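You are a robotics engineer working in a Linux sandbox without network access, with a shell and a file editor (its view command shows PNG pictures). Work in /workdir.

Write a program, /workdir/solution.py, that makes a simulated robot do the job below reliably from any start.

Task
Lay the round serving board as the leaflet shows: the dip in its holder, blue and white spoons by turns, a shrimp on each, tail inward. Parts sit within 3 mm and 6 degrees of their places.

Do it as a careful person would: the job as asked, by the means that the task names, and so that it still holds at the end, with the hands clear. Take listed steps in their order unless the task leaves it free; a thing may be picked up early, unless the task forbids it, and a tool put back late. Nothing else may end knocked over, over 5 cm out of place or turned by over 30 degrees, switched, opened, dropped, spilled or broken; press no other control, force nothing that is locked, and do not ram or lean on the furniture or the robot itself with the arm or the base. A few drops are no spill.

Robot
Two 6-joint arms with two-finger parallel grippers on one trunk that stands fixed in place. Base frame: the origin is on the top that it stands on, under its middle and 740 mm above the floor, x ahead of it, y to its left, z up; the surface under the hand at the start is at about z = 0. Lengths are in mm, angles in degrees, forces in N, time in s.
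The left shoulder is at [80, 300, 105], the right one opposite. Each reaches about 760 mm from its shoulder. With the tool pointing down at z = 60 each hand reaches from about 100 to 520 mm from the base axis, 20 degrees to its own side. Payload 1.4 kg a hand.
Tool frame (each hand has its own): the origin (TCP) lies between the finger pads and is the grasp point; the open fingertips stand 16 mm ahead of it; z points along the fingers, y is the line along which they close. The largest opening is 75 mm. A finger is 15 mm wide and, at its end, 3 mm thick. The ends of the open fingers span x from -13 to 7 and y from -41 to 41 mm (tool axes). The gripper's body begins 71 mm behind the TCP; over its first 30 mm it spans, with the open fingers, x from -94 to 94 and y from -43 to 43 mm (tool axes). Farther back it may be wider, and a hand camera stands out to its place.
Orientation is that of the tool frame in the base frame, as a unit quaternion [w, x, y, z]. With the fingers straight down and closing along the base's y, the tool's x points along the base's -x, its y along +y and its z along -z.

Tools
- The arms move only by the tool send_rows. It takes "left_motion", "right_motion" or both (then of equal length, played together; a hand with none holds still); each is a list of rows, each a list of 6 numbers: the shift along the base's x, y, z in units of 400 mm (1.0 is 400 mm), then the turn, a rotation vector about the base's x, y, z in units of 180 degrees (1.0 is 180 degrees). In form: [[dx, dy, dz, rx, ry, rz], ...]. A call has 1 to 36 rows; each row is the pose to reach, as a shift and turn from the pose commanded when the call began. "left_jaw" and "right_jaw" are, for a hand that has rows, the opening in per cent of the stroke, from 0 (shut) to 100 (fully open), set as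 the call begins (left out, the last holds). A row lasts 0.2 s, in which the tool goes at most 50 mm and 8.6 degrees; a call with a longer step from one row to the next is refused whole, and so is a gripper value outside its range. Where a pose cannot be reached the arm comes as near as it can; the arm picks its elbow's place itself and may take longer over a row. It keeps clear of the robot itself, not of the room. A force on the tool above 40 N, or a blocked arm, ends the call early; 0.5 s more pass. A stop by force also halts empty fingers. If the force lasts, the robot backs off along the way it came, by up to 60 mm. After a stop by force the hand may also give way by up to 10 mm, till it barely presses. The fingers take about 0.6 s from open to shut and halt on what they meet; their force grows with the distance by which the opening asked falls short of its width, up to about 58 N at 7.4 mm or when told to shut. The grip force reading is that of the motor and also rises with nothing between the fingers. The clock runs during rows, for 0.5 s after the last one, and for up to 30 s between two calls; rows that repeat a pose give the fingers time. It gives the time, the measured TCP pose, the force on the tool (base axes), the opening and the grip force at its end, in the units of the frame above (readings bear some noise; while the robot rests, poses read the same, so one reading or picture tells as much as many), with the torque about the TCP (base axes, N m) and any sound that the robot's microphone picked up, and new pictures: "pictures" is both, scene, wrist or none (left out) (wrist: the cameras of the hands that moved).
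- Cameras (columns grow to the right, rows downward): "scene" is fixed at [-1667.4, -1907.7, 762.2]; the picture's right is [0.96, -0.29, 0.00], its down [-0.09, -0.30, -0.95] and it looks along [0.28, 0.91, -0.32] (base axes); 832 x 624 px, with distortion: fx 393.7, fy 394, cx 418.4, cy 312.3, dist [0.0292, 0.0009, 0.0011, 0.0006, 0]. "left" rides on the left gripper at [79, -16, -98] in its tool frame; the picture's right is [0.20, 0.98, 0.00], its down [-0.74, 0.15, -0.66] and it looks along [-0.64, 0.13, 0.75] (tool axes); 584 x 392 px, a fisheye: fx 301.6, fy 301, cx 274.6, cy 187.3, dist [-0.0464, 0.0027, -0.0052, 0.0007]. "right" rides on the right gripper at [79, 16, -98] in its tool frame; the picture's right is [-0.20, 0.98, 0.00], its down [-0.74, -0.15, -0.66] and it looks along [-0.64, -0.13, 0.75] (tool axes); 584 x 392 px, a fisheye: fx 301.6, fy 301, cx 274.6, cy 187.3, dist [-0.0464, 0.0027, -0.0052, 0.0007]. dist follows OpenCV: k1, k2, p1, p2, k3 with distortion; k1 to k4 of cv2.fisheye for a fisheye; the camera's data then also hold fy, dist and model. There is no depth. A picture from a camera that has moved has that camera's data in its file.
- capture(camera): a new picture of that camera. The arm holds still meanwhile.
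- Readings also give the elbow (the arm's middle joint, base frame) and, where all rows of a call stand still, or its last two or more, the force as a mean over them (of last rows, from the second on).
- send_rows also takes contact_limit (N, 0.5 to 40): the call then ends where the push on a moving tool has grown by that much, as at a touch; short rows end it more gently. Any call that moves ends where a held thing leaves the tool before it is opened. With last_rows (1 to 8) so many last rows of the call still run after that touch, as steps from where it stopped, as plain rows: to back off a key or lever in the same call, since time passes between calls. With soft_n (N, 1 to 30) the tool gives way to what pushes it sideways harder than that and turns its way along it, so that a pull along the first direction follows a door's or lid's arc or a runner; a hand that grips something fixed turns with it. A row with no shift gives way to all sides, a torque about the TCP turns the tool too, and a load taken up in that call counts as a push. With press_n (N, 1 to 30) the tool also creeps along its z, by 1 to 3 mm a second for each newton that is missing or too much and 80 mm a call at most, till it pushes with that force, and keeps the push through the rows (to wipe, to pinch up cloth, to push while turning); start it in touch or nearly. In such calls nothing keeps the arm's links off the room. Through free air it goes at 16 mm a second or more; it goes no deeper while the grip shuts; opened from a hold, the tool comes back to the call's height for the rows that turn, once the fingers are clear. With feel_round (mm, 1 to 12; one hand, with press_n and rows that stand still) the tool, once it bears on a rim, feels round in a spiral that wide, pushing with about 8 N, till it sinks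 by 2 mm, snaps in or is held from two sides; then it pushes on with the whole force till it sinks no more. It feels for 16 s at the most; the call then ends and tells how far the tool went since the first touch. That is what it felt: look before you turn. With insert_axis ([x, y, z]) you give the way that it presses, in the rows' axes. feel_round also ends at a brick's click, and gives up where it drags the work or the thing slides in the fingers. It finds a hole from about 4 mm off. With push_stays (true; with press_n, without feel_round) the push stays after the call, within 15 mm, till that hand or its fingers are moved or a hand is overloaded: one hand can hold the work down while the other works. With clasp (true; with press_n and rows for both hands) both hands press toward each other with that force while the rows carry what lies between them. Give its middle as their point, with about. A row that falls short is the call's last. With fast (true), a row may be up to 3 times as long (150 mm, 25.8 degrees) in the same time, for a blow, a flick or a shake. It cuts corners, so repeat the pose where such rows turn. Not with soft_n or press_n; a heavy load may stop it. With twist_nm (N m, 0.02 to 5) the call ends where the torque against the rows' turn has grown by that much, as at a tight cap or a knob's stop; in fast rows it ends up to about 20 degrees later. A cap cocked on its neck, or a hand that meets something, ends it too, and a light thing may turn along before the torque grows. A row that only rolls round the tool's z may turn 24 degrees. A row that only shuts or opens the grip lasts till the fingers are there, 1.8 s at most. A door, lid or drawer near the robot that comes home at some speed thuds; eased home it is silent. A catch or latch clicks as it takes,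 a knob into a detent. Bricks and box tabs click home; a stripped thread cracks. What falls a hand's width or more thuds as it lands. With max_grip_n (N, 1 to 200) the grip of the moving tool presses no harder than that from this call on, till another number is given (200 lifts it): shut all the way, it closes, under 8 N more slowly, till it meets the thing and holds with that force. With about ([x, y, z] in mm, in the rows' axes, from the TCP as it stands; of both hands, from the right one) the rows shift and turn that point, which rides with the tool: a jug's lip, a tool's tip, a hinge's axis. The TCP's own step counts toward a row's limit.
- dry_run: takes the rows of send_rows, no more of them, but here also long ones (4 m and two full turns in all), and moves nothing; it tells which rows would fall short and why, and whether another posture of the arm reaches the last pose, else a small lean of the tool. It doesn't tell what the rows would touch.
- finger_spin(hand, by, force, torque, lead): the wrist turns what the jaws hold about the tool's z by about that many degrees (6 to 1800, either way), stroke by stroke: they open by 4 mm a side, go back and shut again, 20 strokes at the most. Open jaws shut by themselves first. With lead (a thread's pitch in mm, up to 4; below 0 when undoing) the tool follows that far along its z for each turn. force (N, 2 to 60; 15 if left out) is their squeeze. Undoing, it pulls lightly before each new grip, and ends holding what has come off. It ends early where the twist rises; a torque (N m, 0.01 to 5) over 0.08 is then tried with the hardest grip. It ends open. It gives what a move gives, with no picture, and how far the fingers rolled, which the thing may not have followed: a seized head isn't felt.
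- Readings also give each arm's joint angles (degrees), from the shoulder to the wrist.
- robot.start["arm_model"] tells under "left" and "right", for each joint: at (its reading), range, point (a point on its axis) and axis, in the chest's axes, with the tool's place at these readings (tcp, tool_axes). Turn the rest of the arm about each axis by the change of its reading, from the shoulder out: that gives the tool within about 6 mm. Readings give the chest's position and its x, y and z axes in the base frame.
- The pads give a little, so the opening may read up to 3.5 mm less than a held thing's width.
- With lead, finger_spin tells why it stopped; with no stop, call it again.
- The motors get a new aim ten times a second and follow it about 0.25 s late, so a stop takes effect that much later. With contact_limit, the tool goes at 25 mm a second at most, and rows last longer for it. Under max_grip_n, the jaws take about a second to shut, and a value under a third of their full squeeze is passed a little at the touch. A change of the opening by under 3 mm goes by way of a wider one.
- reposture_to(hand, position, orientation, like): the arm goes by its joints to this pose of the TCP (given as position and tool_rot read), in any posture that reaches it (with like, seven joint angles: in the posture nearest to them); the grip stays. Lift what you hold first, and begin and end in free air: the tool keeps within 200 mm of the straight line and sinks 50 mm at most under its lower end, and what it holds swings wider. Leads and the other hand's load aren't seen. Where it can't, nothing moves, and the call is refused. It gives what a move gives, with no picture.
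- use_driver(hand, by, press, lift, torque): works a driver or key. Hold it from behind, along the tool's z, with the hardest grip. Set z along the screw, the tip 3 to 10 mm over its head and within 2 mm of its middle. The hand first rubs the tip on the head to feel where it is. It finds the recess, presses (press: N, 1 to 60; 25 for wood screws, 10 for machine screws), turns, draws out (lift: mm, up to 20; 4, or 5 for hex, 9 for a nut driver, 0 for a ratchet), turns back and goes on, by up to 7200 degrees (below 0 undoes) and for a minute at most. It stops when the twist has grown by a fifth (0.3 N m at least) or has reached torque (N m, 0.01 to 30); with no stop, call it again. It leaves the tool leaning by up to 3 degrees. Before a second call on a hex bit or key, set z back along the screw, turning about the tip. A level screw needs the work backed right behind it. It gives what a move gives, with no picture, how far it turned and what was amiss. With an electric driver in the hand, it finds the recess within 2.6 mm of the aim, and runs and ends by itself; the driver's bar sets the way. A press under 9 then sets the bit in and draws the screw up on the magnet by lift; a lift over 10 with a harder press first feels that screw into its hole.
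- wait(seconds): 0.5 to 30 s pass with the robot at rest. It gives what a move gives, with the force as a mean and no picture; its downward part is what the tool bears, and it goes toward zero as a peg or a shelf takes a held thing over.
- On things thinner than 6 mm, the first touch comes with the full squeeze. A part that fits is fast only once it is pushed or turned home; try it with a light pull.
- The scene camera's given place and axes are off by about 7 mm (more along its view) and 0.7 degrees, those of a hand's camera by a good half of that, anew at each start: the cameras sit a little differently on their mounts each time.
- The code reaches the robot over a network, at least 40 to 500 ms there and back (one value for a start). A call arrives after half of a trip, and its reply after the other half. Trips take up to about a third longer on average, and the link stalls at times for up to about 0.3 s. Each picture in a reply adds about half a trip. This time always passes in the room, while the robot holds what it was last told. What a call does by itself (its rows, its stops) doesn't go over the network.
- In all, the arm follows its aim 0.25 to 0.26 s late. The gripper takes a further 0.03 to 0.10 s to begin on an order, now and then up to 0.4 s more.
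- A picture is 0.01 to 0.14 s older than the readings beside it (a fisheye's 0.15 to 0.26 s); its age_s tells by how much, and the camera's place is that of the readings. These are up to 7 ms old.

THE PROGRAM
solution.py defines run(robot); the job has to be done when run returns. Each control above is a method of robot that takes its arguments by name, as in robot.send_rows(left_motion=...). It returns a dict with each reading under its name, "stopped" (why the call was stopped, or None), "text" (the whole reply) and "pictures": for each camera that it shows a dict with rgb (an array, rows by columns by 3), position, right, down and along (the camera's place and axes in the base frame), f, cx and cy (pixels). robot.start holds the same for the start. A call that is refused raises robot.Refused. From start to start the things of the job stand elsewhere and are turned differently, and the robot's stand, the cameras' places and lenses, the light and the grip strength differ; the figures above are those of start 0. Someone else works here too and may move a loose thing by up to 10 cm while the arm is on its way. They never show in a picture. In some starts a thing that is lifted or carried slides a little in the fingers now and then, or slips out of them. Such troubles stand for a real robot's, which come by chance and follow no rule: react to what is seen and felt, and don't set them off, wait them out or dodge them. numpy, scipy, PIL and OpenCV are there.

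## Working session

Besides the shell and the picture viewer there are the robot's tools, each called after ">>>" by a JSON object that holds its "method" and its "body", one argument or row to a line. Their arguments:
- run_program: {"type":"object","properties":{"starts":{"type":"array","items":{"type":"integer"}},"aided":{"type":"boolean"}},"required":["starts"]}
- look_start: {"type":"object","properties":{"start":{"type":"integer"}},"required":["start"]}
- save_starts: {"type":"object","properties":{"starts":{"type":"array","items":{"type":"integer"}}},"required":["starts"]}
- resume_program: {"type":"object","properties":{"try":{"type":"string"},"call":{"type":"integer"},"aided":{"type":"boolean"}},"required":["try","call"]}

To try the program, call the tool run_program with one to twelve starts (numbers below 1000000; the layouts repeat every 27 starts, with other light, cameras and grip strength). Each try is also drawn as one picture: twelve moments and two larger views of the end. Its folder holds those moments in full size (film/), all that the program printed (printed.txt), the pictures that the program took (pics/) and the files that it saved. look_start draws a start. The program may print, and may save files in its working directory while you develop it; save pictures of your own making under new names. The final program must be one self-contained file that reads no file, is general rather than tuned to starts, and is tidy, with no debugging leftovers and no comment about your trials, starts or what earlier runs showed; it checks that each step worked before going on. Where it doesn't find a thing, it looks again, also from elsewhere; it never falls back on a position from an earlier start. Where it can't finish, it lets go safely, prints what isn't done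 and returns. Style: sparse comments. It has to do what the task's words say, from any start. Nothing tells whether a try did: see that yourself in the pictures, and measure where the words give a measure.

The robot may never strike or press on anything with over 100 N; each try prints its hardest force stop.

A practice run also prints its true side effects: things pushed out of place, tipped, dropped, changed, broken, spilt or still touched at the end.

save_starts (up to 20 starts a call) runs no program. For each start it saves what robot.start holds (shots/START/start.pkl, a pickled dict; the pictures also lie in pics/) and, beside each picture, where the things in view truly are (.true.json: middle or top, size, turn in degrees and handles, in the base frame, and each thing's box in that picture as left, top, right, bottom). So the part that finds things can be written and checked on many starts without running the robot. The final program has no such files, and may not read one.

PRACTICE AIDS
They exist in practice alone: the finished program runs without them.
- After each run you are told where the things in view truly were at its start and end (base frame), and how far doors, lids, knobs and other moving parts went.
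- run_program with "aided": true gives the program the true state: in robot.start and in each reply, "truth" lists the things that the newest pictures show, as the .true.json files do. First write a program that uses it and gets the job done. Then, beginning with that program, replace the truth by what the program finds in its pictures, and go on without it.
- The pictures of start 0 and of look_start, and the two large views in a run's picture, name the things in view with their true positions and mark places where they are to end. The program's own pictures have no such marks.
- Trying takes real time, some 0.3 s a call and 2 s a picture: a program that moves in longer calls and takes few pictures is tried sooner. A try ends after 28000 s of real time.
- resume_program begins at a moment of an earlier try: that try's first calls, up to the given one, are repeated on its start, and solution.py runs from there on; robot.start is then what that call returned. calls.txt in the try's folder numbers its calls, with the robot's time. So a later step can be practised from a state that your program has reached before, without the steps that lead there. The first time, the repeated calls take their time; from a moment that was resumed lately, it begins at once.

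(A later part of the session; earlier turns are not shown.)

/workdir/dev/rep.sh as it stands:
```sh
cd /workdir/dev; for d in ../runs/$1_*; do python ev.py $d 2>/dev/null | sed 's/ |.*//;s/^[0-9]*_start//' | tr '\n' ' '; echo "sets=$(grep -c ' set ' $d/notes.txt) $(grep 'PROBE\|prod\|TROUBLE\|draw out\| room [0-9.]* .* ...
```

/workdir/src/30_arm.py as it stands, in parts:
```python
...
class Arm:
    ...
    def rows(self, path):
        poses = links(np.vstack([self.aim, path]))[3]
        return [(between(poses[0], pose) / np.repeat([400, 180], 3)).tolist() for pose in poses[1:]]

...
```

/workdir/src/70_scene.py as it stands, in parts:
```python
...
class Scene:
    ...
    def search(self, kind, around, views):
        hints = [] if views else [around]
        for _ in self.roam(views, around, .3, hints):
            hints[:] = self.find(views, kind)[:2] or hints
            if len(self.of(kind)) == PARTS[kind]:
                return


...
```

>>> {"method": "run_program", "body": {
  "starts": [140,159,155,139,152,138,167,148,156],
  "aided": true
}}

```text
start 140: the program ran to its end; ended at 1213 s after 573 calls; force stops 0; side effects: none; picture: runs/032_start140/film.png
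truly, at the start (base frame, mm): round serving board middle [306.0, 225.0, 12.0], turned -84.0 degrees; blue tasting spoon middle [72.0, 434.0, 17.0], turned -151.0 degrees; baked kataifi shrimp middle [132.0, -75.0, 14.0], turned 15.0 degrees; white tasting spoon middle [143.0, 661.0, 17.0], turned 32.0 degrees; baked kataifi shrimp middle [8.0, -149.0, 14.0], turned 6.0 degrees; blue tasting spoon middle [271.0, 494.0, 17.0], turned -98.0 degrees; baked kataifi shrimp middle [311.0, -113.0, 18.0], turned 92.0 degrees; white tasting spoon middle [308.0, 607.0, 17.0], turned -6.0 degrees; baked kataifi shrimp middle [208.0, -276.0, 14.0], turned -79.0 degrees; blue tasting spoon middle [349.0, 503.0, 17.0], turned 87.0 degrees; baked kataifi shrimp middle [384.0, -30.0, 18.0], turned -75.0 degrees; white tasting spoon middle [520.0, 708.0, 17.0], turned -37.0 degrees; baked kataifi shrimp middle [400.0, -163.0, 18.0], turned 87.0 degrees; copper dip holder middle [455.0, 447.0, 14.0], turned -94.0 degrees; pepper dip cup middle [560.0, -31.0, 21.0], turned -113.0 degrees; aluminium oven tray middle [313.0, -82.0, 6.0], turned -83.0 degrees
truly, at the end (base frame, mm): round serving board middle [318.0, 221.0, 12.0], turned -84.0 degrees; blue tasting spoon middle [218.0, 147.0, 34.0], turned -143.0 degrees; baked kataifi shrimp middle [239.0, 255.0, 41.0], turned 157.0 degrees; white tasting spoon middle [332.0, 99.0, 34.0], turned -83.0 degrees; baked kataifi shrimp middle [385.0, 271.0, 41.0], turned 36.0 degrees; blue tasting spoon middle [303.0, 345.0, 34.0], turned 97.0 degrees; baked kataifi shrimp middle [249.0, 170.0, 41.0], turned -143.0 degrees; white tasting spoon middle [417.0, 294.0, 34.0], turned 37.0 degrees; baked kataifi shrimp middle [327.0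, 139.0, 41.0], turned -83.0 degrees; blue tasting spoon middle [431.0, 172.0, 34.0], turned -24.0 degrees; baked kataifi shrimp middle [395.0, 188.0, 41.0], turned -25.0 degrees; white tasting spoon middle [203.0, 271.0, 34.0], turned 156.0 degrees; baked kataifi shrimp middle [307.0, 306.0, 41.0], turned 97.0 degrees; copper dip holder middle [316.0, 221.0, 31.0], turned 34.0 degrees; pepper dip cup middle [316.0, 220.0, 49.0], turned -78.0 degrees; spacer sleeve middle [85.0, -585.0, 31.0], turned -90.0 degrees
real 1688 s, cpu 222 s, 272 pics

start 159: the program ran to its end; ended at 1162 s after 551 calls; force stops 0; side effects: none; picture: runs/032_start159/film.png
truly, at the start (base frame, mm): round serving board middle [303.0, 252.0, 12.0], turned -87.0 degrees; blue tasting spoon middle [184.0, 460.0, 17.0], turned 14.0 degrees; baked kataifi shrimp middle [214.0, -44.0, 18.0], turned 49.0 degrees; white tasting spoon middle [73.0, 571.0, 17.0], turned -93.0 degrees; baked kataifi shrimp middle [229.0, -277.0, 14.0], turned -7.0 degrees; blue tasting spoon middle [295.0, 491.0, 17.0], turned 85.0 degrees; baked kataifi shrimp middle [286.0, -46.0, 18.0], turned -96.0 degrees; white tasting spoon middle [221.0, 595.0, 17.0], turned 84.0 degrees; baked kataifi shrimp middle [279.0, -157.0, 18.0], turned -63.0 degrees; blue tasting spoon middle [396.0, 485.0, 17.0], turned 108.0 degrees; baked kataifi shrimp middle [343.0, -46.0, 18.0], turned -88.0 degrees; white tasting spoon middle [493.0, 661.0, 17.0], turned 65.0 degrees; baked kataifi shrimp middle [551.0, -57.0, 14.0], turned -13.0 degrees; copper dip holder middle [490.0, 524.0, 14.0], turned -150.0 degrees; pepper dip cup middle [307.0, 56.0, 21.0], turned -6.0 degrees; aluminium oven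 tray middle [285.0, -95.0, 6.0], turned -90.0 degrees
truly, at the end (base frame, mm): round serving board middle [309.0, 253.0, 12.0], turned -87.0 degrees; blue tasting spoon middle [315.0, 129.0, 34.0], turned -86.0 degrees; baked kataifi shrimp middle [238.0, 206.0, 41.0], turned -147.0 degrees; white tasting spoon middle [205.0, 185.0, 34.0], turned -146.0 degrees; baked kataifi shrimp middle [232.0, 291.0, 41.0], turned 153.0 degrees; blue tasting spoon middle [412.0, 321.0, 34.0], turned 34.0 degrees; baked kataifi shrimp middle [313.0, 169.0, 41.0], turned -87.0 degrees; white tasting spoon middle [301.0, 377.0, 34.0], turned 94.0 degrees; baked kataifi shrimp middle [303.0, 338.0, 41.0], turned 92.0 degrees; blue tasting spoon middle [197.0, 309.0, 34.0], turned 152.0 degrees; baked kataifi shrimp middle [378.0, 299.0, 41.0], turned 33.0 degrees; white tasting spoon middle [418.0, 198.0, 34.0], turned -27.0 degrees; baked kataifi shrimp middle [385.0, 215.0, 41.0], turned -27.0 degrees; copper dip holder middle [308.0, 252.0, 31.0], turned 170.0 degrees; pepper dip cup middle [309.0, 253.0, 49.0], turned 102.0 degrees; spacer sleeve middle [85.0, -585.0, 31.0], turned -90.0 degrees
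real 1669 s, cpu 225 s, 262 pics

start 155: the program ran to its end; ended at 934 s after 442 calls; force stops 0; side effects: none; picture: runs/032_start155/film.png
truly, at the start (base frame, mm): round serving board middle [300.0, 221.0, 12.0], turned -93.0 degrees; blue tasting spoon middle [153.0, 448.0, 17.0], turned 45.0 degrees; baked kataifi shrimp middle [201.0, -11.0, 14.0], turned -130.0 degrees; white tasting spoon middle [91.0, 659.0, 17.0], turned -78.0 degrees; baked kataifi shrimp middle [103.0, -44.0, 14.0], turned -70.0 degrees; blue tasting spoon middle [275.0, 478.0, 17.0], turned -69.0 degrees; baked kataifi shrimp middle [366.0, -30.0, 18.0], turned 173.0 degrees; white tasting spoon middle [231.0, 672.0, 17.0], turned 131.0 degrees; baked kataifi shrimp middle [371.0, -147.0, 18.0], turned 109.0 degrees; blue tasting spoon middle [366.0, 478.0, 17.0], turned 79.0 degrees; baked kataifi shrimp middle [431.0, -51.0, 18.0], turned -89.0 degrees; white tasting spoon middle [426.0, 592.0, 17.0], turned -10.0 degrees; baked kataifi shrimp middle [431.0, -147.0, 18.0], turned -94.0 degrees; copper dip holder middle [454.0, 472.0, 14.0], turned -94.0 degrees; pepper dip cup middle [586.0, -7.0, 21.0], turned -41.0 degrees; aluminium oven tray middle [373.0, -99.0, 6.0], turned -91.0 degrees
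truly, at the end (base frame, mm): round serving board middle [300.0, 221.0, 12.0], turned -93.0 degrees; blue tasting spoon middle [295.0, 97.0, 34.0], turned -93.0 degrees; baked kataifi shrimp middle [228.0, 267.0, 41.0], turned 147.0 degrees; white tasting spoon middle [190.0, 164.0, 34.0], turned -152.0 degrees; baked kataifi shrimp middle [376.0, 260.0, 41.0], turned 27.0 degrees; blue tasting spoon middle [195.0, 288.0, 34.0], turned 147.0 degrees; baked kataifi shrimp middle [303.0, 306.0, 41.0], turned 87.0 degrees; white tasting spoon middle [306.0, 344.0, 34.0], turned 87.0 degrees; baked kataifi shrimp middle [296.0, 136.0, 41.0], turned -92.0 degrees; blue tasting spoon middle [410.0, 278.0, 34.0], turned 27.0 degrees; baked kataifi shrimp middle [370.0, 176.0, 41.0], turned -34.0 degrees; white tasting spoon middle [404.0, 154.0, 34.0], turned -33.0 degrees; baked kataifi shrimp middle [224.0, 181.0, 41.0], turned -153.0 degrees; copper dip holder middle [300.0, 220.0, 31.0], turned -155.0 degrees; pepper dip cup middle [301.0, 221.0, 49.0], turned -14.0 degrees; spacer sleeve middle [85.0, -585.0, 31.0], turned -90.0 degrees
real 1158 s, cpu 115 s, 221 pics

start 139: the program ran to its end; ended at 1056 s after 537 calls; force stops 0; side effects: none; picture: runs/032_start139/film.png
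truly, at the start (base frame, mm): round serving board middle [264.0, -376.0, 12.0], turned -93.0 degrees; blue tasting spoon middle [95.0, -127.0, 17.0], turned -34.0 degrees; baked kataifi shrimp middle [250.0, -588.0, 18.0], turned -92.0 degrees; white tasting spoon middle [207.0, 23.0, 17.0], turned 91.0 degrees; baked kataifi shrimp middle [80.0, -775.0, 14.0], turned 121.0 degrees; blue tasting spoon middle [263.0, -123.0, 17.0], turned -89.0 degrees; baked kataifi shrimp middle [291.0, -659.0, 18.0], turned -129.0 degrees; white tasting spoon middle [318.0, 81.0, 17.0], turned 72.0 degrees; baked kataifi shrimp middle [211.0, -710.0, 18.0], turned -32.0 degrees; blue tasting spoon middle [356.0, -125.0, 17.0], turned 81.0 degrees; baked kataifi shrimp middle [338.0, -690.0, 18.0], turned -121.0 degrees; white tasting spoon middle [451.0, 67.0, 17.0], turned -34.0 degrees; baked kataifi shrimp middle [269.0, -798.0, 18.0], turned 145.0 degrees; copper dip holder middle [474.0, -77.0, 14.0], turned 75.0 degrees; pepper dip cup middle [473.0, -642.0, 21.0], turned -145.0 degrees; brass crank middle [367.0, 338.0, 17.0], turned -78.0 degrees
truly, at the end (base frame, mm): round serving board middle [270.0, -376.0, 12.0], turned -93.0 degrees; blue tasting spoon middle [160.0, -431.0, 34.0], turned -152.0 degrees; baked kataifi shrimp middle [345.0, -337.0, 41.0], turned 27.0 degrees; white tasting spoon middle [264.0, -499.0, 34.0], turned -93.0 degrees; baked kataifi shrimp middle [198.0, -329.0, 41.0], turned 147.0 degrees; white tasting spoon middle [380.0, -319.0, 34.0], turned 27.0 degrees; baked kataifi shrimp middle [341.0, -421.0, 41.0], turned -33.0 degrees; blue tasting spoon middle [374.0, -443.0, 34.0], turned -33.0 degrees; baked kataifi shrimp middle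 [267.0, -460.0, 41.0], turned -93.0 degrees; white tasting spoon middle [166.0, -309.0, 34.0], turned 147.0 degrees; aluminium oven tray middle [263.0, -699.0, 6.0], turned -123.0 degrees; flanged mill foot middle [290.0, 610.0, 26.0], turned -90.0 degrees; steel spindle middle [300.0, 760.0, 84.0], turned -90.0 degrees; brass barrel middle [300.0, 460.0, 50.0], turned -90.0 degrees; wooden holder middle [300.0, 760.0, 12.0], turned -90.0 degrees; domed brass lid middle [240.0, 350.0, 12.0], turned -90.0 degrees
real 1396 s, cpu 163 s, 257 pics

start 152: the program ran to its end; ended at 1256 s after 556 calls; force stops 0; side effects: none; picture: runs/032_start152/film.png
truly, at the start (base frame, mm): round serving board middle [321.0, -66.0, 12.0], turned 180.0 degrees; blue tasting spoon middle [192.0, 153.0, 17.0], turned 113.0 degrees; baked kataifi shrimp middle [228.0, -289.0, 18.0], turned -84.0 degrees; white tasting spoon middle [170.0, 424.0, 17.0], turned 104.0 degrees; baked kataifi shrimp middle [133.0, -383.0, 14.0], turned -150.0 degrees; blue tasting spoon middle [296.0, 288.0, 17.0], turned 86.0 degrees; baked kataifi shrimp middle [288.0, -288.0, 18.0], turned -95.0 degrees; white tasting spoon middle [457.0, 488.0, 17.0], turned 125.0 degrees; baked kataifi shrimp middle [299.0, -513.0, 14.0], turned 7.0 degrees; blue tasting spoon middle [374.0, 152.0, 17.0], turned 98.0 degrees; baked kataifi shrimp middle [344.0, -287.0, 18.0], turned -87.0 degrees; white tasting spoon middle [474.0, 358.0, 17.0], turned -26.0 degrees; baked kataifi shrimp middle [314.0, -371.0, 18.0], turned 14.0 degrees; copper dip holder middle [485.0, 241.0, 14.0], turned -70.0 degrees; pepper dip cup middle [479.0, -387.0, 21.0], turned 106.0 degrees; aluminium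 oven tray middle [288.0, -337.0, 6.0], turned -89.0 degrees
truly, at the end (base frame, mm): round serving board middle [321.0, -66.0, 12.0], turned 180.0 degrees; blue tasting spoon middle [383.0, -174.0, 34.0], turned -60.0 degrees; baked kataifi shrimp middle [237.0, -65.0, 41.0], turned 179.0 degrees; white tasting spoon middle [260.0, 43.0, 34.0], turned 119.0 degrees; baked kataifi shrimp middle [363.0, 7.0, 41.0], turned 59.0 degrees; blue tasting spoon middle [198.0, -65.0, 34.0], turned 179.0 degrees; baked kataifi shrimp middle [279.0, -139.0, 41.0], turned -121.0 degrees; baked kataifi shrimp middle [279.0, 9.0, 41.0], turned 118.0 degrees; blue tasting spoon middle [383.0, 42.0, 34.0], turned 59.0 degrees; white tasting spoon middle [444.0, -66.0, 34.0], turned 0.0 degrees; copper dip holder middle [321.0, -66.0, 31.0], turned 20.0 degrees; pepper dip cup middle [322.0, -66.0, 49.0], turned -74.0 degrees; spacer sleeve middle [125.0, -780.0, 31.0], turned -90.0 degrees; domed brass lid middle [240.0, 700.0, 12.0], turned -90.0 degrees; spacer sleeve middle [85.0, -835.0, 31.0], turned -90.0 degrees; brass barrel middle [300.0, 810.0, 50.0], turned -90.0 degrees
real 1506 s, cpu 142 s, 268 pics

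start 138: the program ran to its end; ended at 1317 s after 608 calls; force stops 0; side effects: none; picture: runs/032_start138/film.png
truly, at the start (base frame, mm): round serving board middle [288.0, 236.0, 12.0], turned -95.0 degrees; blue tasting spoon middle [167.0, 519.0, 17.0], turned -105.0 degrees; baked kataifi shrimp middle [123.0, -50.0, 18.0], turned 12.0 degrees; white tasting spoon middle [162.0, 739.0, 17.0], turned 25.0 degrees; baked kataifi shrimp middle [162.0, -158.0, 18.0], turned 50.0 degrees; blue tasting spoon middle [263.0, 462.0, 17.0], turned 86.0 degrees; baked kataifi shrimp middle [239.0, -12.0, 18.0], turned -10.0 degrees; white tasting spoon middle [249.0, 600.0, 17.0], turned 88.0 degrees; baked kataifi shrimp middle [229.0, -121.0, 18.0], turned -62.0 degrees; blue tasting spoon middle [417.0, 478.0, 17.0], turned 113.0 degrees; baked kataifi shrimp middle [397.0, -77.0, 14.0], turned 123.0 degrees; white tasting spoon middle [343.0, 638.0, 17.0], turned -86.0 degrees; baked kataifi shrimp middle [505.0, -87.0, 14.0], turned 80.0 degrees; copper dip holder middle [579.0, 513.0, 14.0], turned -26.0 degrees; pepper dip cup middle [430.0, 50.0, 21.0], turned 1.0 degrees; leaflet middle [599.0, 230.0, 133.0], turned -90.0 degrees
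truly, at the end (base frame, mm): round serving board middle [288.0, 236.0, 12.0], turned -95.0 degrees; blue tasting spoon middle [279.0, 112.0, 34.0], turned -95.0 degrees; baked kataifi shrimp middle [218.0, 284.0, 41.0], turned 145.0 degrees; white tasting spoon middle [391.0, 167.0, 34.0], turned -34.0 degrees; baked kataifi shrimp middle [294.0, 322.0, 41.0], turned 86.0 degrees; blue tasting spoon middle [185.0, 306.0, 34.0], turned 147.0 degrees; baked kataifi shrimp middle [359.0, 189.0, 41.0], turned -35.0 degrees; white tasting spoon middle [297.0, 359.0, 34.0], turned 86.0 degrees; baked kataifi shrimp middle [364.0, 274.0, 41.0], turned 25.0 degrees; blue tasting spoon middle [399.0, 290.0, 34.0], turned 27.0 degrees; baked kataifi shrimp middle [282.0, 152.0, 41.0], turned -95.0 degrees; white tasting spoon middle [177.0, 182.0, 34.0], turned -154.0 degrees; baked kataifi shrimp middle [212.0, 199.0, 41.0], turned -154.0 degrees; copper dip holder middle [288.0, 237.0, 31.0], turned -60.0 degrees; pepper dip cup middle [288.0, 236.0, 49.0], turned -108.0 degrees; spacer sleeve middle [85.0, -585.0, 31.0], turned -90.0 degrees
real 1765 s, cpu 289 s, 293 pics

start 167: the program ran to its end; ended at 1290 s after 680 calls; force stops 0; side effects: none; picture: runs/032_start167/film.png
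truly, at the start (base frame, mm): round serving board middle [306.0, 225.0, 12.0], turned -84.0 degrees; blue tasting spoon middle [72.0, 434.0, 17.0], turned -151.0 degrees; baked kataifi shrimp middle [132.0, -75.0, 14.0], turned 15.0 degrees; white tasting spoon middle [143.0, 661.0, 17.0], turned 32.0 degrees; baked kataifi shrimp middle [8.0, -149.0, 14.0], turned 6.0 degrees; blue tasting spoon middle [271.0, 494.0, 17.0], turned -98.0 degrees; baked kataifi shrimp middle [311.0, -113.0, 18.0], turned 92.0 degrees; white tasting spoon middle [308.0, 607.0, 17.0], turned -6.0 degrees; baked kataifi shrimp middle [208.0, -276.0, 14.0], turned -79.0 degrees; blue tasting spoon middle [349.0, 503.0, 17.0], turned 87.0 degrees; baked kataifi shrimp middle [384.0, -30.0, 18.0], turned -75.0 degrees; white tasting spoon middle [520.0, 708.0, 17.0], turned -37.0 degrees; baked kataifi shrimp middle [400.0, -163.0, 18.0], turned 87.0 degrees; copper dip holder middle [455.0, 447.0, 14.0], turned -94.0 degrees; pepper dip cup middle [560.0, -31.0, 21.0], turned -113.0 degrees; aluminium oven tray middle [313.0, -82.0, 6.0], turned -83.0 degrees
truly, at the end (base frame, mm): round serving board middle [317.0, 221.0, 12.0], turned -84.0 degrees; blue tasting spoon middle [218.0, 148.0, 34.0], turned -143.0 degrees; baked kataifi shrimp middle [239.0, 255.0, 41.0], turned 157.0 degrees; white tasting spoon middle [332.0, 99.0, 34.0], turned -84.0 degrees; baked kataifi shrimp middle [386.0, 272.0, 41.0], turned 36.0 degrees; blue tasting spoon middle [303.0, 344.0, 34.0], turned 98.0 degrees; baked kataifi shrimp middle [249.0, 170.0, 41.0], turned -143.0 degrees; white tasting spoon middle [418.0, 295.0, 34.0], turned 36.0 degrees; baked kataifi shrimp middle [328.0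, 139.0, 41.0], turned -84.0 degrees; blue tasting spoon middle [430.0, 172.0, 34.0], turned -23.0 degrees; baked kataifi shrimp middle [394.0, 188.0, 41.0], turned -24.0 degrees; white tasting spoon middle [204.0, 271.0, 34.0], turned 156.0 degrees; baked kataifi shrimp middle [307.0, 306.0, 41.0], turned 96.0 degrees; copper dip holder middle [317.0, 222.0, 31.0], turned -162.0 degrees; pepper dip cup middle [318.0, 222.0, 49.0], turned -81.0 degrees; spacer sleeve middle [85.0, -585.0, 31.0], turned -90.0 degrees
real 1734 s, cpu 228 s, 323 pics

start 148: the program ran to its end; ended at 926 s after 496 calls; force stops 0; side effects: none; picture: runs/032_start148/film.png
truly, at the start (base frame, mm): round serving board middle [270.0, 128.0, 12.0], turned 180.0 degrees; blue tasting spoon middle [180.0, 399.0, 17.0], turned 155.0 degrees; baked kataifi shrimp middle [211.0, -85.0, 18.0], turned -31.0 degrees; white tasting spoon middle [126.0, 585.0, 17.0], turned -46.0 degrees; baked kataifi shrimp middle [223.0, -207.0, 18.0], turned -94.0 degrees; blue tasting spoon middle [304.0, 368.0, 17.0], turned 92.0 degrees; baked kataifi shrimp middle [282.0, -112.0, 18.0], turned -96.0 degrees; white tasting spoon middle [278.0, 561.0, 17.0], turned 66.0 degrees; baked kataifi shrimp middle [324.0, -386.0, 14.0], turned -151.0 degrees; blue tasting spoon middle [394.0, 355.0, 17.0], turned 98.0 degrees; baked kataifi shrimp middle [438.0, -203.0, 14.0], turned -37.0 degrees; white tasting spoon middle [408.0, 567.0, 17.0], turned 72.0 degrees; baked kataifi shrimp middle [485.0, -331.0, 14.0], turned -112.0 degrees; copper dip holder middle [497.0, 425.0, 14.0], turned -165.0 degrees; pepper dip cup middle [534.0, -152.0, 21.0], turned -100.0 degrees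; aluminium oven tray middle [281.0, -160.0, 6.0], turned -90.0 degrees
truly, at the end (base frame, mm): round serving board middle [270.0, 128.0, 12.0], turned 180.0 degrees; blue tasting spoon middle [208.0, 234.0, 34.0], turned 120.0 degrees; baked kataifi shrimp middle [313.0, 202.0, 41.0], turned 59.0 degrees; white tasting spoon middle [146.0, 127.0, 34.0], turned 180.0 degrees; baked kataifi shrimp middle [186.0, 128.0, 41.0], turned -180.0 degrees; blue tasting spoon middle [208.0, 21.0, 34.0], turned -120.0 degrees; baked kataifi shrimp middle [354.0, 128.0, 41.0], turned -1.0 degrees; white tasting spoon middle [333.0, 236.0, 34.0], turned 60.0 degrees; baked kataifi shrimp middle [227.0, 54.0, 41.0], turned -120.0 degrees; blue tasting spoon middle [394.0, 128.0, 34.0], turned 0.0 degrees; baked kataifi shrimp middle [228.0, 200.0, 41.0], turned 120.0 degrees; white tasting spoon middle [331.0, 21.0, 34.0], turned -60.0 degrees; baked kataifi shrimp middle [312.0, 55.0, 41.0], turned -60.0 degrees; copper dip holder middle [270.0, 127.0, 31.0], turned 134.0 degrees; pepper dip cup middle [271.0, 128.0, 49.0], turned -169.0 degrees; spacer sleeve middle [125.0, -630.0, 31.0], turned -90.0 degrees
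real 1226 s, cpu 118 s, 244 pics

start 156: the program ran to its end; ended at 1159 s after 535 calls; force stops 0; side effects: none; picture: runs/032_start156/film.png
truly, at the start (base frame, mm): round serving board middle [347.0, 242.0, 12.0], turned 1.0 degrees; blue tasting spoon middle [43.0, 450.0, 17.0], turned 159.0 degrees; baked kataifi shrimp middle [143.0, 27.0, 18.0], turned -92.0 degrees; white tasting spoon middle [50.0, 606.0, 17.0], turned 60.0 degrees; baked kataifi shrimp middle [140.0, -78.0, 18.0], turned -86.0 degrees; blue tasting spoon middle [267.0, 499.0, 17.0], turned 97.0 degrees; baked kataifi shrimp middle [225.0, 1.0, 18.0], turned -19.0 degrees; white tasting spoon middle [210.0, 651.0, 17.0], turned -122.0 degrees; baked kataifi shrimp middle [206.0, -160.0, 14.0], turned -66.0 degrees; blue tasting spoon middle [374.0, 467.0, 17.0], turned 96.0 degrees; baked kataifi shrimp middle [448.0, -42.0, 14.0], turned -84.0 degrees; white tasting spoon middle [464.0, 659.0, 17.0], turned -55.0 degrees; baked kataifi shrimp middle [356.0, -231.0, 14.0], turned -106.0 degrees; copper dip holder middle [451.0, 531.0, 14.0], turned 89.0 degrees; pepper dip cup middle [361.0, 28.0, 21.0], turned -96.0 degrees; domed brass lid middle [240.0, 950.0, 12.0], turned -90.0 degrees
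truly, at the end (base frame, mm): round serving board middle [347.0, 242.0, 12.0], turned 1.0 degrees; blue tasting spoon middle [287.0, 135.0, 34.0], turned -120.0 degrees; baked kataifi shrimp middle [304.0, 316.0, 41.0], turned 120.0 degrees; white tasting spoon middle [410.0, 134.0, 34.0], turned -60.0 degrees; baked kataifi shrimp middle [389.0, 315.0, 41.0], turned 60.0 degrees; blue tasting spoon middle [284.0, 349.0, 34.0], turned 120.0 degrees; baked kataifi shrimp middle [305.0, 170.0, 41.0], turned -120.0 degrees; white tasting spoon middle [223.0, 241.0, 34.0], turned -179.0 degrees; baked kataifi shrimp middle [432.0, 244.0, 42.0], turned -1.0 degrees; blue tasting spoon middle [470.0, 244.0, 35.0], turned 1.0 degrees; baked kataifi shrimp middle [390.0, 169.0, 41.0], turned -60.0 degrees; white tasting spoon middle [409.0, 349.0, 34.0], turned 61.0 degrees; baked kataifi shrimp middle [262.0, 241.0, 41.0], turned -180.0 degrees; copper dip holder middle [346.0, 242.0, 31.0], turned -104.0 degrees; pepper dip cup middle [347.0, 241.0, 49.0], turned -57.0 degrees; spacer sleeve middle [85.0, -585.0, 31.0], turned -90.0 degrees
real 1586 s, cpu 236 s, 264 pics
```

```bash
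cd /workdir && sh dev/rep.sh 032 2>&1 | cut -c1-330; cat runs/032*/printed.txt | head; cat dev/ev.py; (cd dev; export OMP_NUM_THREADS=1 OPENBLAS_NUM_THREADS=1; nohup python3 fk2.py 2 $(seq 0 26) > /tmp/a.txt 2>&1 & nohup python3 fk2.py 3 $(seq 0 26) > /tmp/b.txt 2>&1 & )
```

```text
138 n=14 alt worst 2.6 mm 2 deg sets=14 76 left arm has no clear way|181 held thing left tool|182 blue spoon is not in fingers|228 held thing left tool|229 blue spoon is not in fingers|252 held thing left tool|253 blue spoon is not in fingers|575 left arm is too short|
139 n=14 alt worst 1.5 mm 1 deg sets=14 103 room 5.66 [ 6.1 0.1 -0. ] [ 6.1 0.1 -|107 holder is not where it was|
140 n=14 alt worst 2.4 mm 1 deg sets=15 88 room 3.72 [12. -3.7 0. ] [12. -3.7 0. |499 shrimp is not in fingers|
148 n=14 alt worst 1.6 mm 1 deg sets=14 56 held thing left tool|57 holder is not in fingers|
152 n=14 alt worst 2.2 mm 2 deg sets=15 124 blue spoon is not where it was|458 held thing left tool|461 shrimp is not where it was|
155 n=14 alt worst 1.8 mm 1 deg sets=14 
156 n=14 alt worst 2.4 mm 2 deg sets=14 103 dip is not where it was|
159 n=14 alt worst 2.0 mm 1 deg sets=14 103 room 4.14 [6.3 0.7 0. ] [6.3 0.7 0. ]|384 shrimp is not where it was|
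167 n=14 alt worst 3.0 mm 2 deg sets=15 91 room 3.4 [11.4 -3.8 -0. ] [11.4 -3.8 -|134 held thing left tool|135 dip is not in fingers|591 shrimp is not in fingers|
real 1765 s, cpu 289 s, 293 pics
real 1396 s, cpu 163 s, 257 pics
real 1688 s, cpu 222 s, 272 pics
real 1226 s, cpu 118 s, 244 pics
real 1506 s, cpu 142 s, 268 pics
real 1158 s, cpu 115 s, 221 pics
real 1586 s, cpu 236 s, 264 pics
real 1669 s, cpu 225 s, 262 pics
real 1734 s, cpu 228 s, 323 pics
"""end state against the places: ev.py RUN... (aided logs) or ev.py - (compact text on stdin)"""
import sys,re,numpy as np
def wrap(a,p=360): return (a+p/2)%p-p/2
def grade(name,T):
    B=[t for t in T if t[0]=='B'][0];c=np.array(B[1:3]);out=[];worst=[0,0];seats={}
    for k,x,y,z,yaw,*tilt in T:
        p=np.array([x,y])-c
        if k=='B' or np.hypot(*p)>140: continue
        if k in 'hd': d=np.hypot(*p);a=0;dz=z-{'h':31,'d':49}[k];s=0
        else:
            s=round((np.degrees(np.arctan2(p[1],p[0]))-B[4])/60)%6;h=np.radians(B[4]+60*s);r=84.5 if k=='s' else 123.5
            d=np.hypot(*(p-r*np.array([np.cos(h),np.sin(h)])));a=wrap(yaw-B[4]-60*s);dz=z-(41 if k=='s' else 34)
        a=np.hypot(a,tilt[0] if tilt else 0);d=np.hypot(d,dz);seats.setdefault(k,[]).append(s)
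        worst=[max(worst[0],d),max(worst[1],a)];out.append('%s%d:%.1f/%.0f'%(k,s,d,a))
    alt=len({(s+(k=='w'))%2 for k in 'bw' for s in seats.get(k,[])})==1
    print(name,'n=%d'%len(out),'alt' if alt else 'NOT-ALT','worst %.1f mm %.0f deg'%tuple(worst),'|',*sorted(out))
if sys.argv[1]=='-':
    for l in sys.stdin:
        if ':' in l:
            n,r=l.split(':');grade(n,[(e.split()[0],*map(float,e.split()[1:])) for e in r.split(';')])
else:
    from lg import load
    K={'board':'B','blue tasting':'b','white tasting':'w','shrimp':'s','holder':'h','dip cup':'d'}
    for run in sys.argv[1:]:
        run=run.rstrip('/').split('/')[-1];L=[r for n,k,r in load(run,False) if r.get('pictures')][-4:];T=[]
        for r in L[::-1]:
            for t in r.get('truth') or []:
                k=next((v for w,v in K.items() if w in t['name']),None)
                if k and not any(e[0]==k and np.hypot(e[1]-t['centre'][0],e[2]-t['centre'][1])<10 for e in T): T.append((k,*t['centre'],t['yaw'],t['tilt']))
        grade(run,T)
```

```bash
cd /workdir && for r in 167 138 140; do python3 dev/ev.py runs/032_start$r | cut -d'|' -f2; grep "inspect" runs/032_start$r/notes.txt | tail -14 | awk '{$1="";$2="";$3=""; print}' | sed 's/free.*fault//; s/| err.*//' | tr -s ' ' | tr '\n' ';'; echo; done
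```

```text
 b1:1.2/1 b3:1.1/2 b5:1.0/1 d0:1.4/0 h0:1.0/0 s0:3.0/0 s1:1.4/0 s2:1.5/0 s3:1.5/0 s4:0.9/1 s5:1.4/1 w0:2.2/0 w2:1.8/0 w4:0.3/0
 blue spoon 0 0.9 0.91 0.4 [-1. -0.1 0.2] ; blue spoon 4 0.92 0.94 0.21 [-0. 0.3 0.5] ; white spoon 5 0.9 0.9 0.37 [-0.7 0.8 -0.2] ; holder 0 0.89 0.9 0.14 [-0.5 0.4 -0. ] ; white spoon 3 0.97 0.98 0.11 [ 0.1 0.3 -0.4] ; blue spoon 2 0.88 0.93 0.39 [ 0.1 -0.3 1.6] ; white spoon 1 0.84 0.86 0.62 [ 1.5 -0.4 -0. ] ; dip 0 0.99 0.99 0.14 [0.4 0.4 0. ] ; shrimp 4 0.96 0.96 0.54 [0.8 1.1 0.7] ; shrimp 5 0.91 0.9 0.87 [-1.4 1.5 0.5] ; shrimp 0 0.92 0.92 0.25 [-0.5 0.1 -0.5] ; shrimp 1 0.89 0.89 0.45 [ 0.9 -0.6 -0.4] ; shrimp 3 0.91 0.91 0.36 [0.7 0.5 0.6] ; shrimp 2 0.94 0.93 0.46 [ 0.8 0.5 -0.6] ;
 b0:2.0/0 b2:2.0/2 b4:2.0/2 d0:0.0/0 h0:1.0/0 s0:1.4/0 s1:2.3/0 s2:2.4/0 s3:2.3/1 s4:0.9/0 s5:1.4/1 w1:2.6/1 w3:1.8/1 w5:2.0/1
 blue spoon 0 0.88 0.89 0.44 [-0.6 0.5 1.1] ; blue spoon 2 0.95 0.94 0.7 [1.1 0.6 1.9] ; white spoon 1 0.96 0.96 0.46 [-0.7 0.8 0.3] ; holder 0 0.89 0.89 0.22 [-0. 0.9 -0. ] ; white spoon 3 0.96 0.96 0.51 [-0.2 1.2 0.2] ; white spoon 5 0.94 0.93 0.55 [-0.6 0.9 0.9] ; blue spoon 4 0.83 0.85 0.37 [ 0.9 0.8 -0.8] ; dip 0 0.99 0.99 0.11 [-0.1 0.4 -0. ] ; shrimp 2 0.95 0.96 0.6 [ 1.2 0.5 -0.3] ; shrimp 1 0.94 0.94 0.84 [ 1.3 1.3 -0.1] ; shrimp 3 0.89 0.88 0.45 [0.7 1. 0.9] ; shrimp 5 0.86 0.86 0.54 [-0.2 1.3 0.5] ; shrimp 0 0.92 0.91 0.67 [-0.1 1.3 -1. ] ; shrimp 4 0.91 0.92 0.07 [ 0.2 -0. -0.1] ;
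 b1:1.2/0 b3:2.4/1 b5:1.4/1 d0:2.2/0 h0:2.0/0 s0:2.0/1 s1:1.4/1 s2:1.4/0 s3:2.4/1 s4:1.8/1 s5:1.5/1 w0:1.4/1 w2:1.0/1 w4:2.2/0
 white spoon 4 0.98 0.98 0.53 [ 1.4 0.3 -0.1] ; blue spoon 1 0.91 0.93 0.27 [-0.6 0.5 -0.2] ; blue spoon 5 0.93 0.95 0.45 [1.1 0.2 0.5] ; white spoon 0 0.68 0.69 0.3 [-0.3 0.7 -0.1] ; holder 0 0.88 0.89 0.37 [ 0.5 -1.4 0. ] ; white spoon 2 0.96 0.96 0.18 [-0.4 -0.4 0.4] ; blue spoon 3 0.91 0.92 0.5 [1.1 0.4 0.7] ; dip 0 0.99 0.99 0.63 [ 1.1 -2.3 -0. ] ; shrimp 5 0.94 0.93 0.8 [1.6 0.9 0.5] ; shrimp 0 0.9 0.88 0.65 [-1.5 0.1 0.8] ; shrimp 4 0.94 0.95 0.76 [1.6 0.8 0.8] ; shrimp 1 0.93 0.94 0.3 [-0.1 0. -1.3] ; shrimp 3 0.96 0.97 0.78 [0.4 1.8 0.2] ; shrimp 2 0.93 0.93 0.26 [-0.6 -0.3 -0.8] ;
```

```bash
cd /workdir && cat > dev/t7.py <<'E'
import glob,re,numpy as np
np.set_printoptions(precision=2,suppress=True)
R={}
for f in sorted(glob.glob('runs/029*/notes.txt')+glob.glob('runs/03*/notes.txt')):
    ls=[l for l in open(f) if 'inspect' in l][-14:];rows=[]
    for l in ls:
        m=re.search(r'inspect ([a-z ]+) (\d) .*fault \S+ \[(.*?)\].*err \[(.*?)\] yaw (\S+)',l)
        if not m: continue
        a=np.radians(60*int(m[2]));e=np.array(m[4].split(),float);own=np.array(m[3].split(),float)
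        rows.append((m[1].split()[-1],*own,e[0]*np.cos(a)+e[1]*np.sin(a),-e[0]*np.sin(a)+e[1]*np.cos(a),float(m[5])))
    for r in rows: R.setdefault(r[0],[]).append(r[1:])
    s=np.array([r[1:] for r in rows if r[0]=='spoon']);print(f[5:-10],'%.1f/%.1f'%(s[:,1].mean(),s[:,4].mean()),end='; ')
print()
for k,v in R.items():
    v=np.array(v);print(k,len(v),'mean',v.mean(0),'std',v.std(0),'own max',np.sort(np.hypot(v[:,0],v[:,1]))[-5:])
E
python3 dev/t7.py
```

```text
029_start11 0.2/0.4; 029_start19 0.2/-0.3; 029_start25 0.1/-0.6; 029_start26 0.5/-1.1; 029_start4 -0.4/-2.0; 029_start45 -0.5/0.3; 029_start7 0.0/0.9; 029_start72 0.3/-0.1; 030_start100 0.2/0.1; 030_start103 0.1/0.2; 030_start106 0.1/-0.1; 030_start15 0.2/0.7; 030_start17 -0.4/0.6; 030_start4 -0.2/-0.3; 030_start96 -0.2/0.7; 030_start99 0.6/0.1; 031_start103 0.1/-0.1; 031_start106 0.0/-0.1; 031_start113 0.3/1.2; 031_start116 0.4/-0.7; 031_start119 0.4/0.5; 031_start120 -0.2/0.1; 031_start124 0.4/0.1; 031_start126 0.0/0.1; 031_start132 0.1/0.1; 032_start138 0.8/0.0; 032_start139 0.1/-0.1; 032_start140 0.3/0.3; 032_start148 0.5/0.0; 032_start152 0.4/0.5; 032_start155 0.5/0.1; 032_start156 -0.0/0.3; 032_start159 0.1/-0.4; 032_start167 0.1/1.5; 
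spoon 213 mean [ 0.05  0.14  0.07 -0.11  0.07 -0.09] std [0.87 0.62 0.58 0.69 0.82 0.44] own max [1.82 1.91 2.08 2.16 2.22]
holder 37 mean [-0.25  0.1   0.   -0.02  0.05  0.  ] std [0.53 0.62 0.   0.45 0.41 0.  ] own max [1.35 1.39 1.49 1.58 1.7 ]
dip 37 mean [ 0.01 -0.08  0.   -0.14 -0.01  0.  ] std [0.73 0.74 0.   0.48 0.49 0.  ] own max [1.51 1.56 1.97 2.06 2.55]
shrimp 186 mean [ 0.16  0.23 -0.08  0.    0.08  0.1 ] std [0.88 0.65 0.57 0.52 0.55 0.51] own max [2.04 2.05 2.28 2.28 2.3 ]
```

```bash
cd /workdir && cat src/10_geometry.py src/40_shapes.py
```

```text
"""Lays the round serving board: holder, dip, blue spoons, white spoons, shrimps.

The arms first look over the table and calibrate themselves on what they see. Each part is then
found by its outline, carried level, measured in the fingers, set down and checked.
Lengths are in mm, angles in degrees; a pose is a 4 x 4 matrix.
"""
import contextlib
import copy
import functools
import itertools

import cv2
import numpy as np
from scipy.ndimage import gaussian_filter1d
from scipy.optimize import least_squares, linear_sum_assignment
from scipy.spatial import ConvexHull, cKDTree
from scipy.spatial.transform import Rotation

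norm = np.linalg.norm
inv = np.linalg.inv
RANDOM = np.random.default_rng(0)


class Trouble(Exception):
    """A step did not work out."""


class Astray(Trouble):
    """A thing is not where it was taken to be."""


# Geometry

def turn(axis, angle):
    a = np.radians(angle)
    i, j = (axis + 1) % 3, (axis + 2) % 3
    pose = np.tile(np.eye(4), np.shape(a) + (1, 1))
    pose[..., i, i] = pose[..., j, j] = np.cos(a)
    pose[..., j, i] = np.sin(a)
    pose[..., i, j] = -np.sin(a)
    return pose


def shift(x=0.0, y=0.0, z=0.0):
    pose = np.tile(np.eye(4), np.broadcast(x, y, z).shape + (1, 1))
    pose[..., 0, 3], pose[..., 1, 3], pose[..., 2, 3] = x, y, z
    return pose


def frame(rotation, position):
    pose = shift(*position)
    pose[:3, :3] = rotation.as_matrix()
    return pose


def apply(pose, points):
    return np.asarray(points) @ np.swapaxes(pose[..., :3, :3], -1, -2) + pose[..., None, :3, 3]


def nudge(pose, step):
    """The pose shifted by step[:3] and turned about its own origin by step[3:], in outer axes."""
    moved = pose.copy()
    moved[:3, :3] = cv2.Rodrigues(np.radians(np.asarray(step[3:], float)))[0] @ pose[:3, :3]
    moved[:3, 3] += step[:3]
    return moved


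def between(a, b):
    """The step that nudges pose a to pose b."""
    spin = Rotation.from_matrix(b[:3, :3] @ a[:3, :3].T).as_rotvec(degrees=True)
    return np.r_[b[:3, 3] - a[:3, 3], spin]


def wrap(angle, period=360):
    return (angle + period / 2) % period - period / 2


def bearing(y, x):
    return np.degrees(np.arctan2(y, x))


def yaw_of(pose):
    return bearing(pose[..., 1, 0], pose[..., 0, 0])


def tilt_of(pose):
    return np.degrees(np.arccos(np.clip(pose[..., 2, 2], -1, 1)))


def roll_of(pose):
    return bearing(pose[2, 1], pose[2, 2])


def level(pose, height):
    return shift(*pose[:2, 3], height) @ turn(2, yaw_of(pose))


def unit(v):
    return v / (norm(v, axis=-1, keepdims=True) + 1e-12)


def apart(a, b):
    return norm(a[:2, 3] - b[:2, 3])


# The things: convex pieces, each with the colour that it shows at its outline

BOARD_RADIUS, BOARD_TOP, SEAT_RING, SEAT_FLOOR = 135.0, 23.0, 98.0, 17.0


def ring(a, b, z, count=36):
    t = np.linspace(0, 2 * np.pi, count, endpoint=False)
    return np.stack([a * np.cos(t), b * np.sin(t), np.full(count, z)], 1)


def lathe(profile, stretch=1.0, count=36):
    return np.vstack([ring(stretch * r, r, z, count) for r, z in profile])


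def roll_shape(sections):
    return np.vstack([ring(r, .93 * r, x, 20)[:, [2, 0, 1]] + (0, 0, z) for x, r, z in sections])


def corners(*axes):
    return np.array(list(itertools.product(*axes)), float)


def spoon_shape(colour):
    bowl = np.vstack([ring(*size) for size in (
        (33, 21.9, 19.5), (33.2, 22, 18.3), (31.1, 20.2, 10.8), (27.6, 17.5, 6.8), (22, 13.2, 0))])
    handle = [corners([x], [-y, y], [z - 2.1, z]) for x, y, z in (
        (31, 7.7, 17.7), (42, 6.9, 24.9), (52, 6.7, 30.3), (62, 7.3, 33),
        (72, 8.2, 34), (81, 8.2, 32.9), (84.8, 3.2, 33.2))]
    return [(colour, bowl)] + [(colour, np.vstack(pair)) for pair in zip(handle, handle[1:])]


def shrimp_shape():
    body = roll_shape([(-22, 11.1, 0), (-16, 13.5, 0), (16, 13.3, 0), (22, 10.8, 0)])
    neck = roll_shape([(-21, 7.9, -.4), (-35, 3.5, 6.9)])
    fin = np.array([(x, y, 6.7 - .49 * (x + 35) + z) for z in (-.8, .8) for x, y in (
        (-34, 0), (-35, 3.1), (-41, 7.8), (-46.1, 8.9), (-49.2, 6), (-47.7, 0))])
    return [("crust", body), ("flesh", neck), ("tail", fin), ("tail", fin * (1, -1, 1))]


def finger_shape(opening):
    cuts = [np.vstack([corners([x0], [y, y0], [z]), corners([x1], [y, y1], [z])])
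            for z, x0, x1, y, y0, y1 in (
                (13.05, -3.8, 3.8, 0, 2, 2), (12.05, -7.1, 6.3, 0, 2.6, 2.6),
                (-13.15, -28.7, 5.6, .7, 6.7, 7.4), (-55.15, -66.3, 6, 3.5, 22, 24.5),
                (-72, -100, 7, 3.5, 24, 27))]
    return [("black", (np.vstack(piece) + (0, opening / 2, 0)) * (1, side, 1))
            for side in (-1, 1) for piece in (cuts[:3], cuts[2:])]


def rim(a, b, z, poses=np.eye(4)):
    """Points on the edge of a hollow, and directions along it."""
    along = ring(-b, -a, 0) @ turn(2, 90)[:3, :3] @ np.swapaxes(poses[..., :3, :3], -1, -2)
    return np.c_[apply(poses, ring(a, b, z)).reshape(-1, 3), along.reshape(-1, 3)]


RIMS = {
    "board": ("wood", np.vstack([rim(23.5, 23.5, BOARD_TOP),
                                 rim(23.35, 14.5, BOARD_TOP, turn(2, 60 * np.arange(6)) @ shift(SEAT_RING))])),
    "holder": ("lip", rim(25.5, 25.5, 27.8)),
    "dip": ("white", rim(21.65, 21.65, 41)),
}
SHAPES = {
    "board": [("wood", lathe([(134.7, BOARD_TOP - 1.15), (134.7, 0)], count=120))],
    "leaflet": [("white", np.vstack([corners([-6, 190], [-220, 220], [0]), corners([184], [-220, 220], [265])]))],
    "holder": [("copper", lathe([(28.7, 27.8), (28.1, 7)])), ("copper", lathe([(21, 7), (21, .8)]))],
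    "dip": [("white", lathe([(24.3, 41), (24.1, 1.4)]))],
    "blue spoon": spoon_shape("blue"),
    "white spoon": spoon_shape("white"),
    "shrimp": shrimp_shape(),
}
PARTS = {"holder": 1, "dip": 1, "blue spoon": 3, "white spoon": 3, "shrimp": 6}
REST_HEIGHT = {"shrimp": 13.5}
ROUND = ("holder", "dip")


@functools.cache
def skin(kind):
    """Points that cover a thing's surface."""
    step = {"board": 7.0, "leaflet": 12.0}.get(kind, 4.0)
    cover = []
    for _, points in SHAPES[kind]:
        grid = corners(*(np.arange(lo, hi + step, step) for lo, hi in zip(points.min(0), points.max(0))))
        faces = ConvexHull(points).equations
        depth = grid @ faces[:, :3].T + faces[:, 3]
        near = abs(depth.max(1)) <= step / 2
        cover += [points, (grid - depth.max(1)[:, None] * faces[depth.argmax(1), :3])[near]]
    return np.vstack(cover)


class Thing:
    def __init__(self, kind, pose, shape=None):
        self.kind, self.pose = kind, pose
        self.shape = shape or SHAPES[kind]
        self.points = np.vstack([points for _, points in self.shape])
        self.seat, self.riders, self.hidden_below = None, [], -np.inf

    def move(self, pose):
        for rider in self.riders:
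            rider.pose = pose @ inv(self.pose) @ rider.pose
        self.pose = pose

    @property
    def middle(self):
        return apply(self.pose, [(self.points.min(0) + self.points.max(0)) / 2])[0]
```

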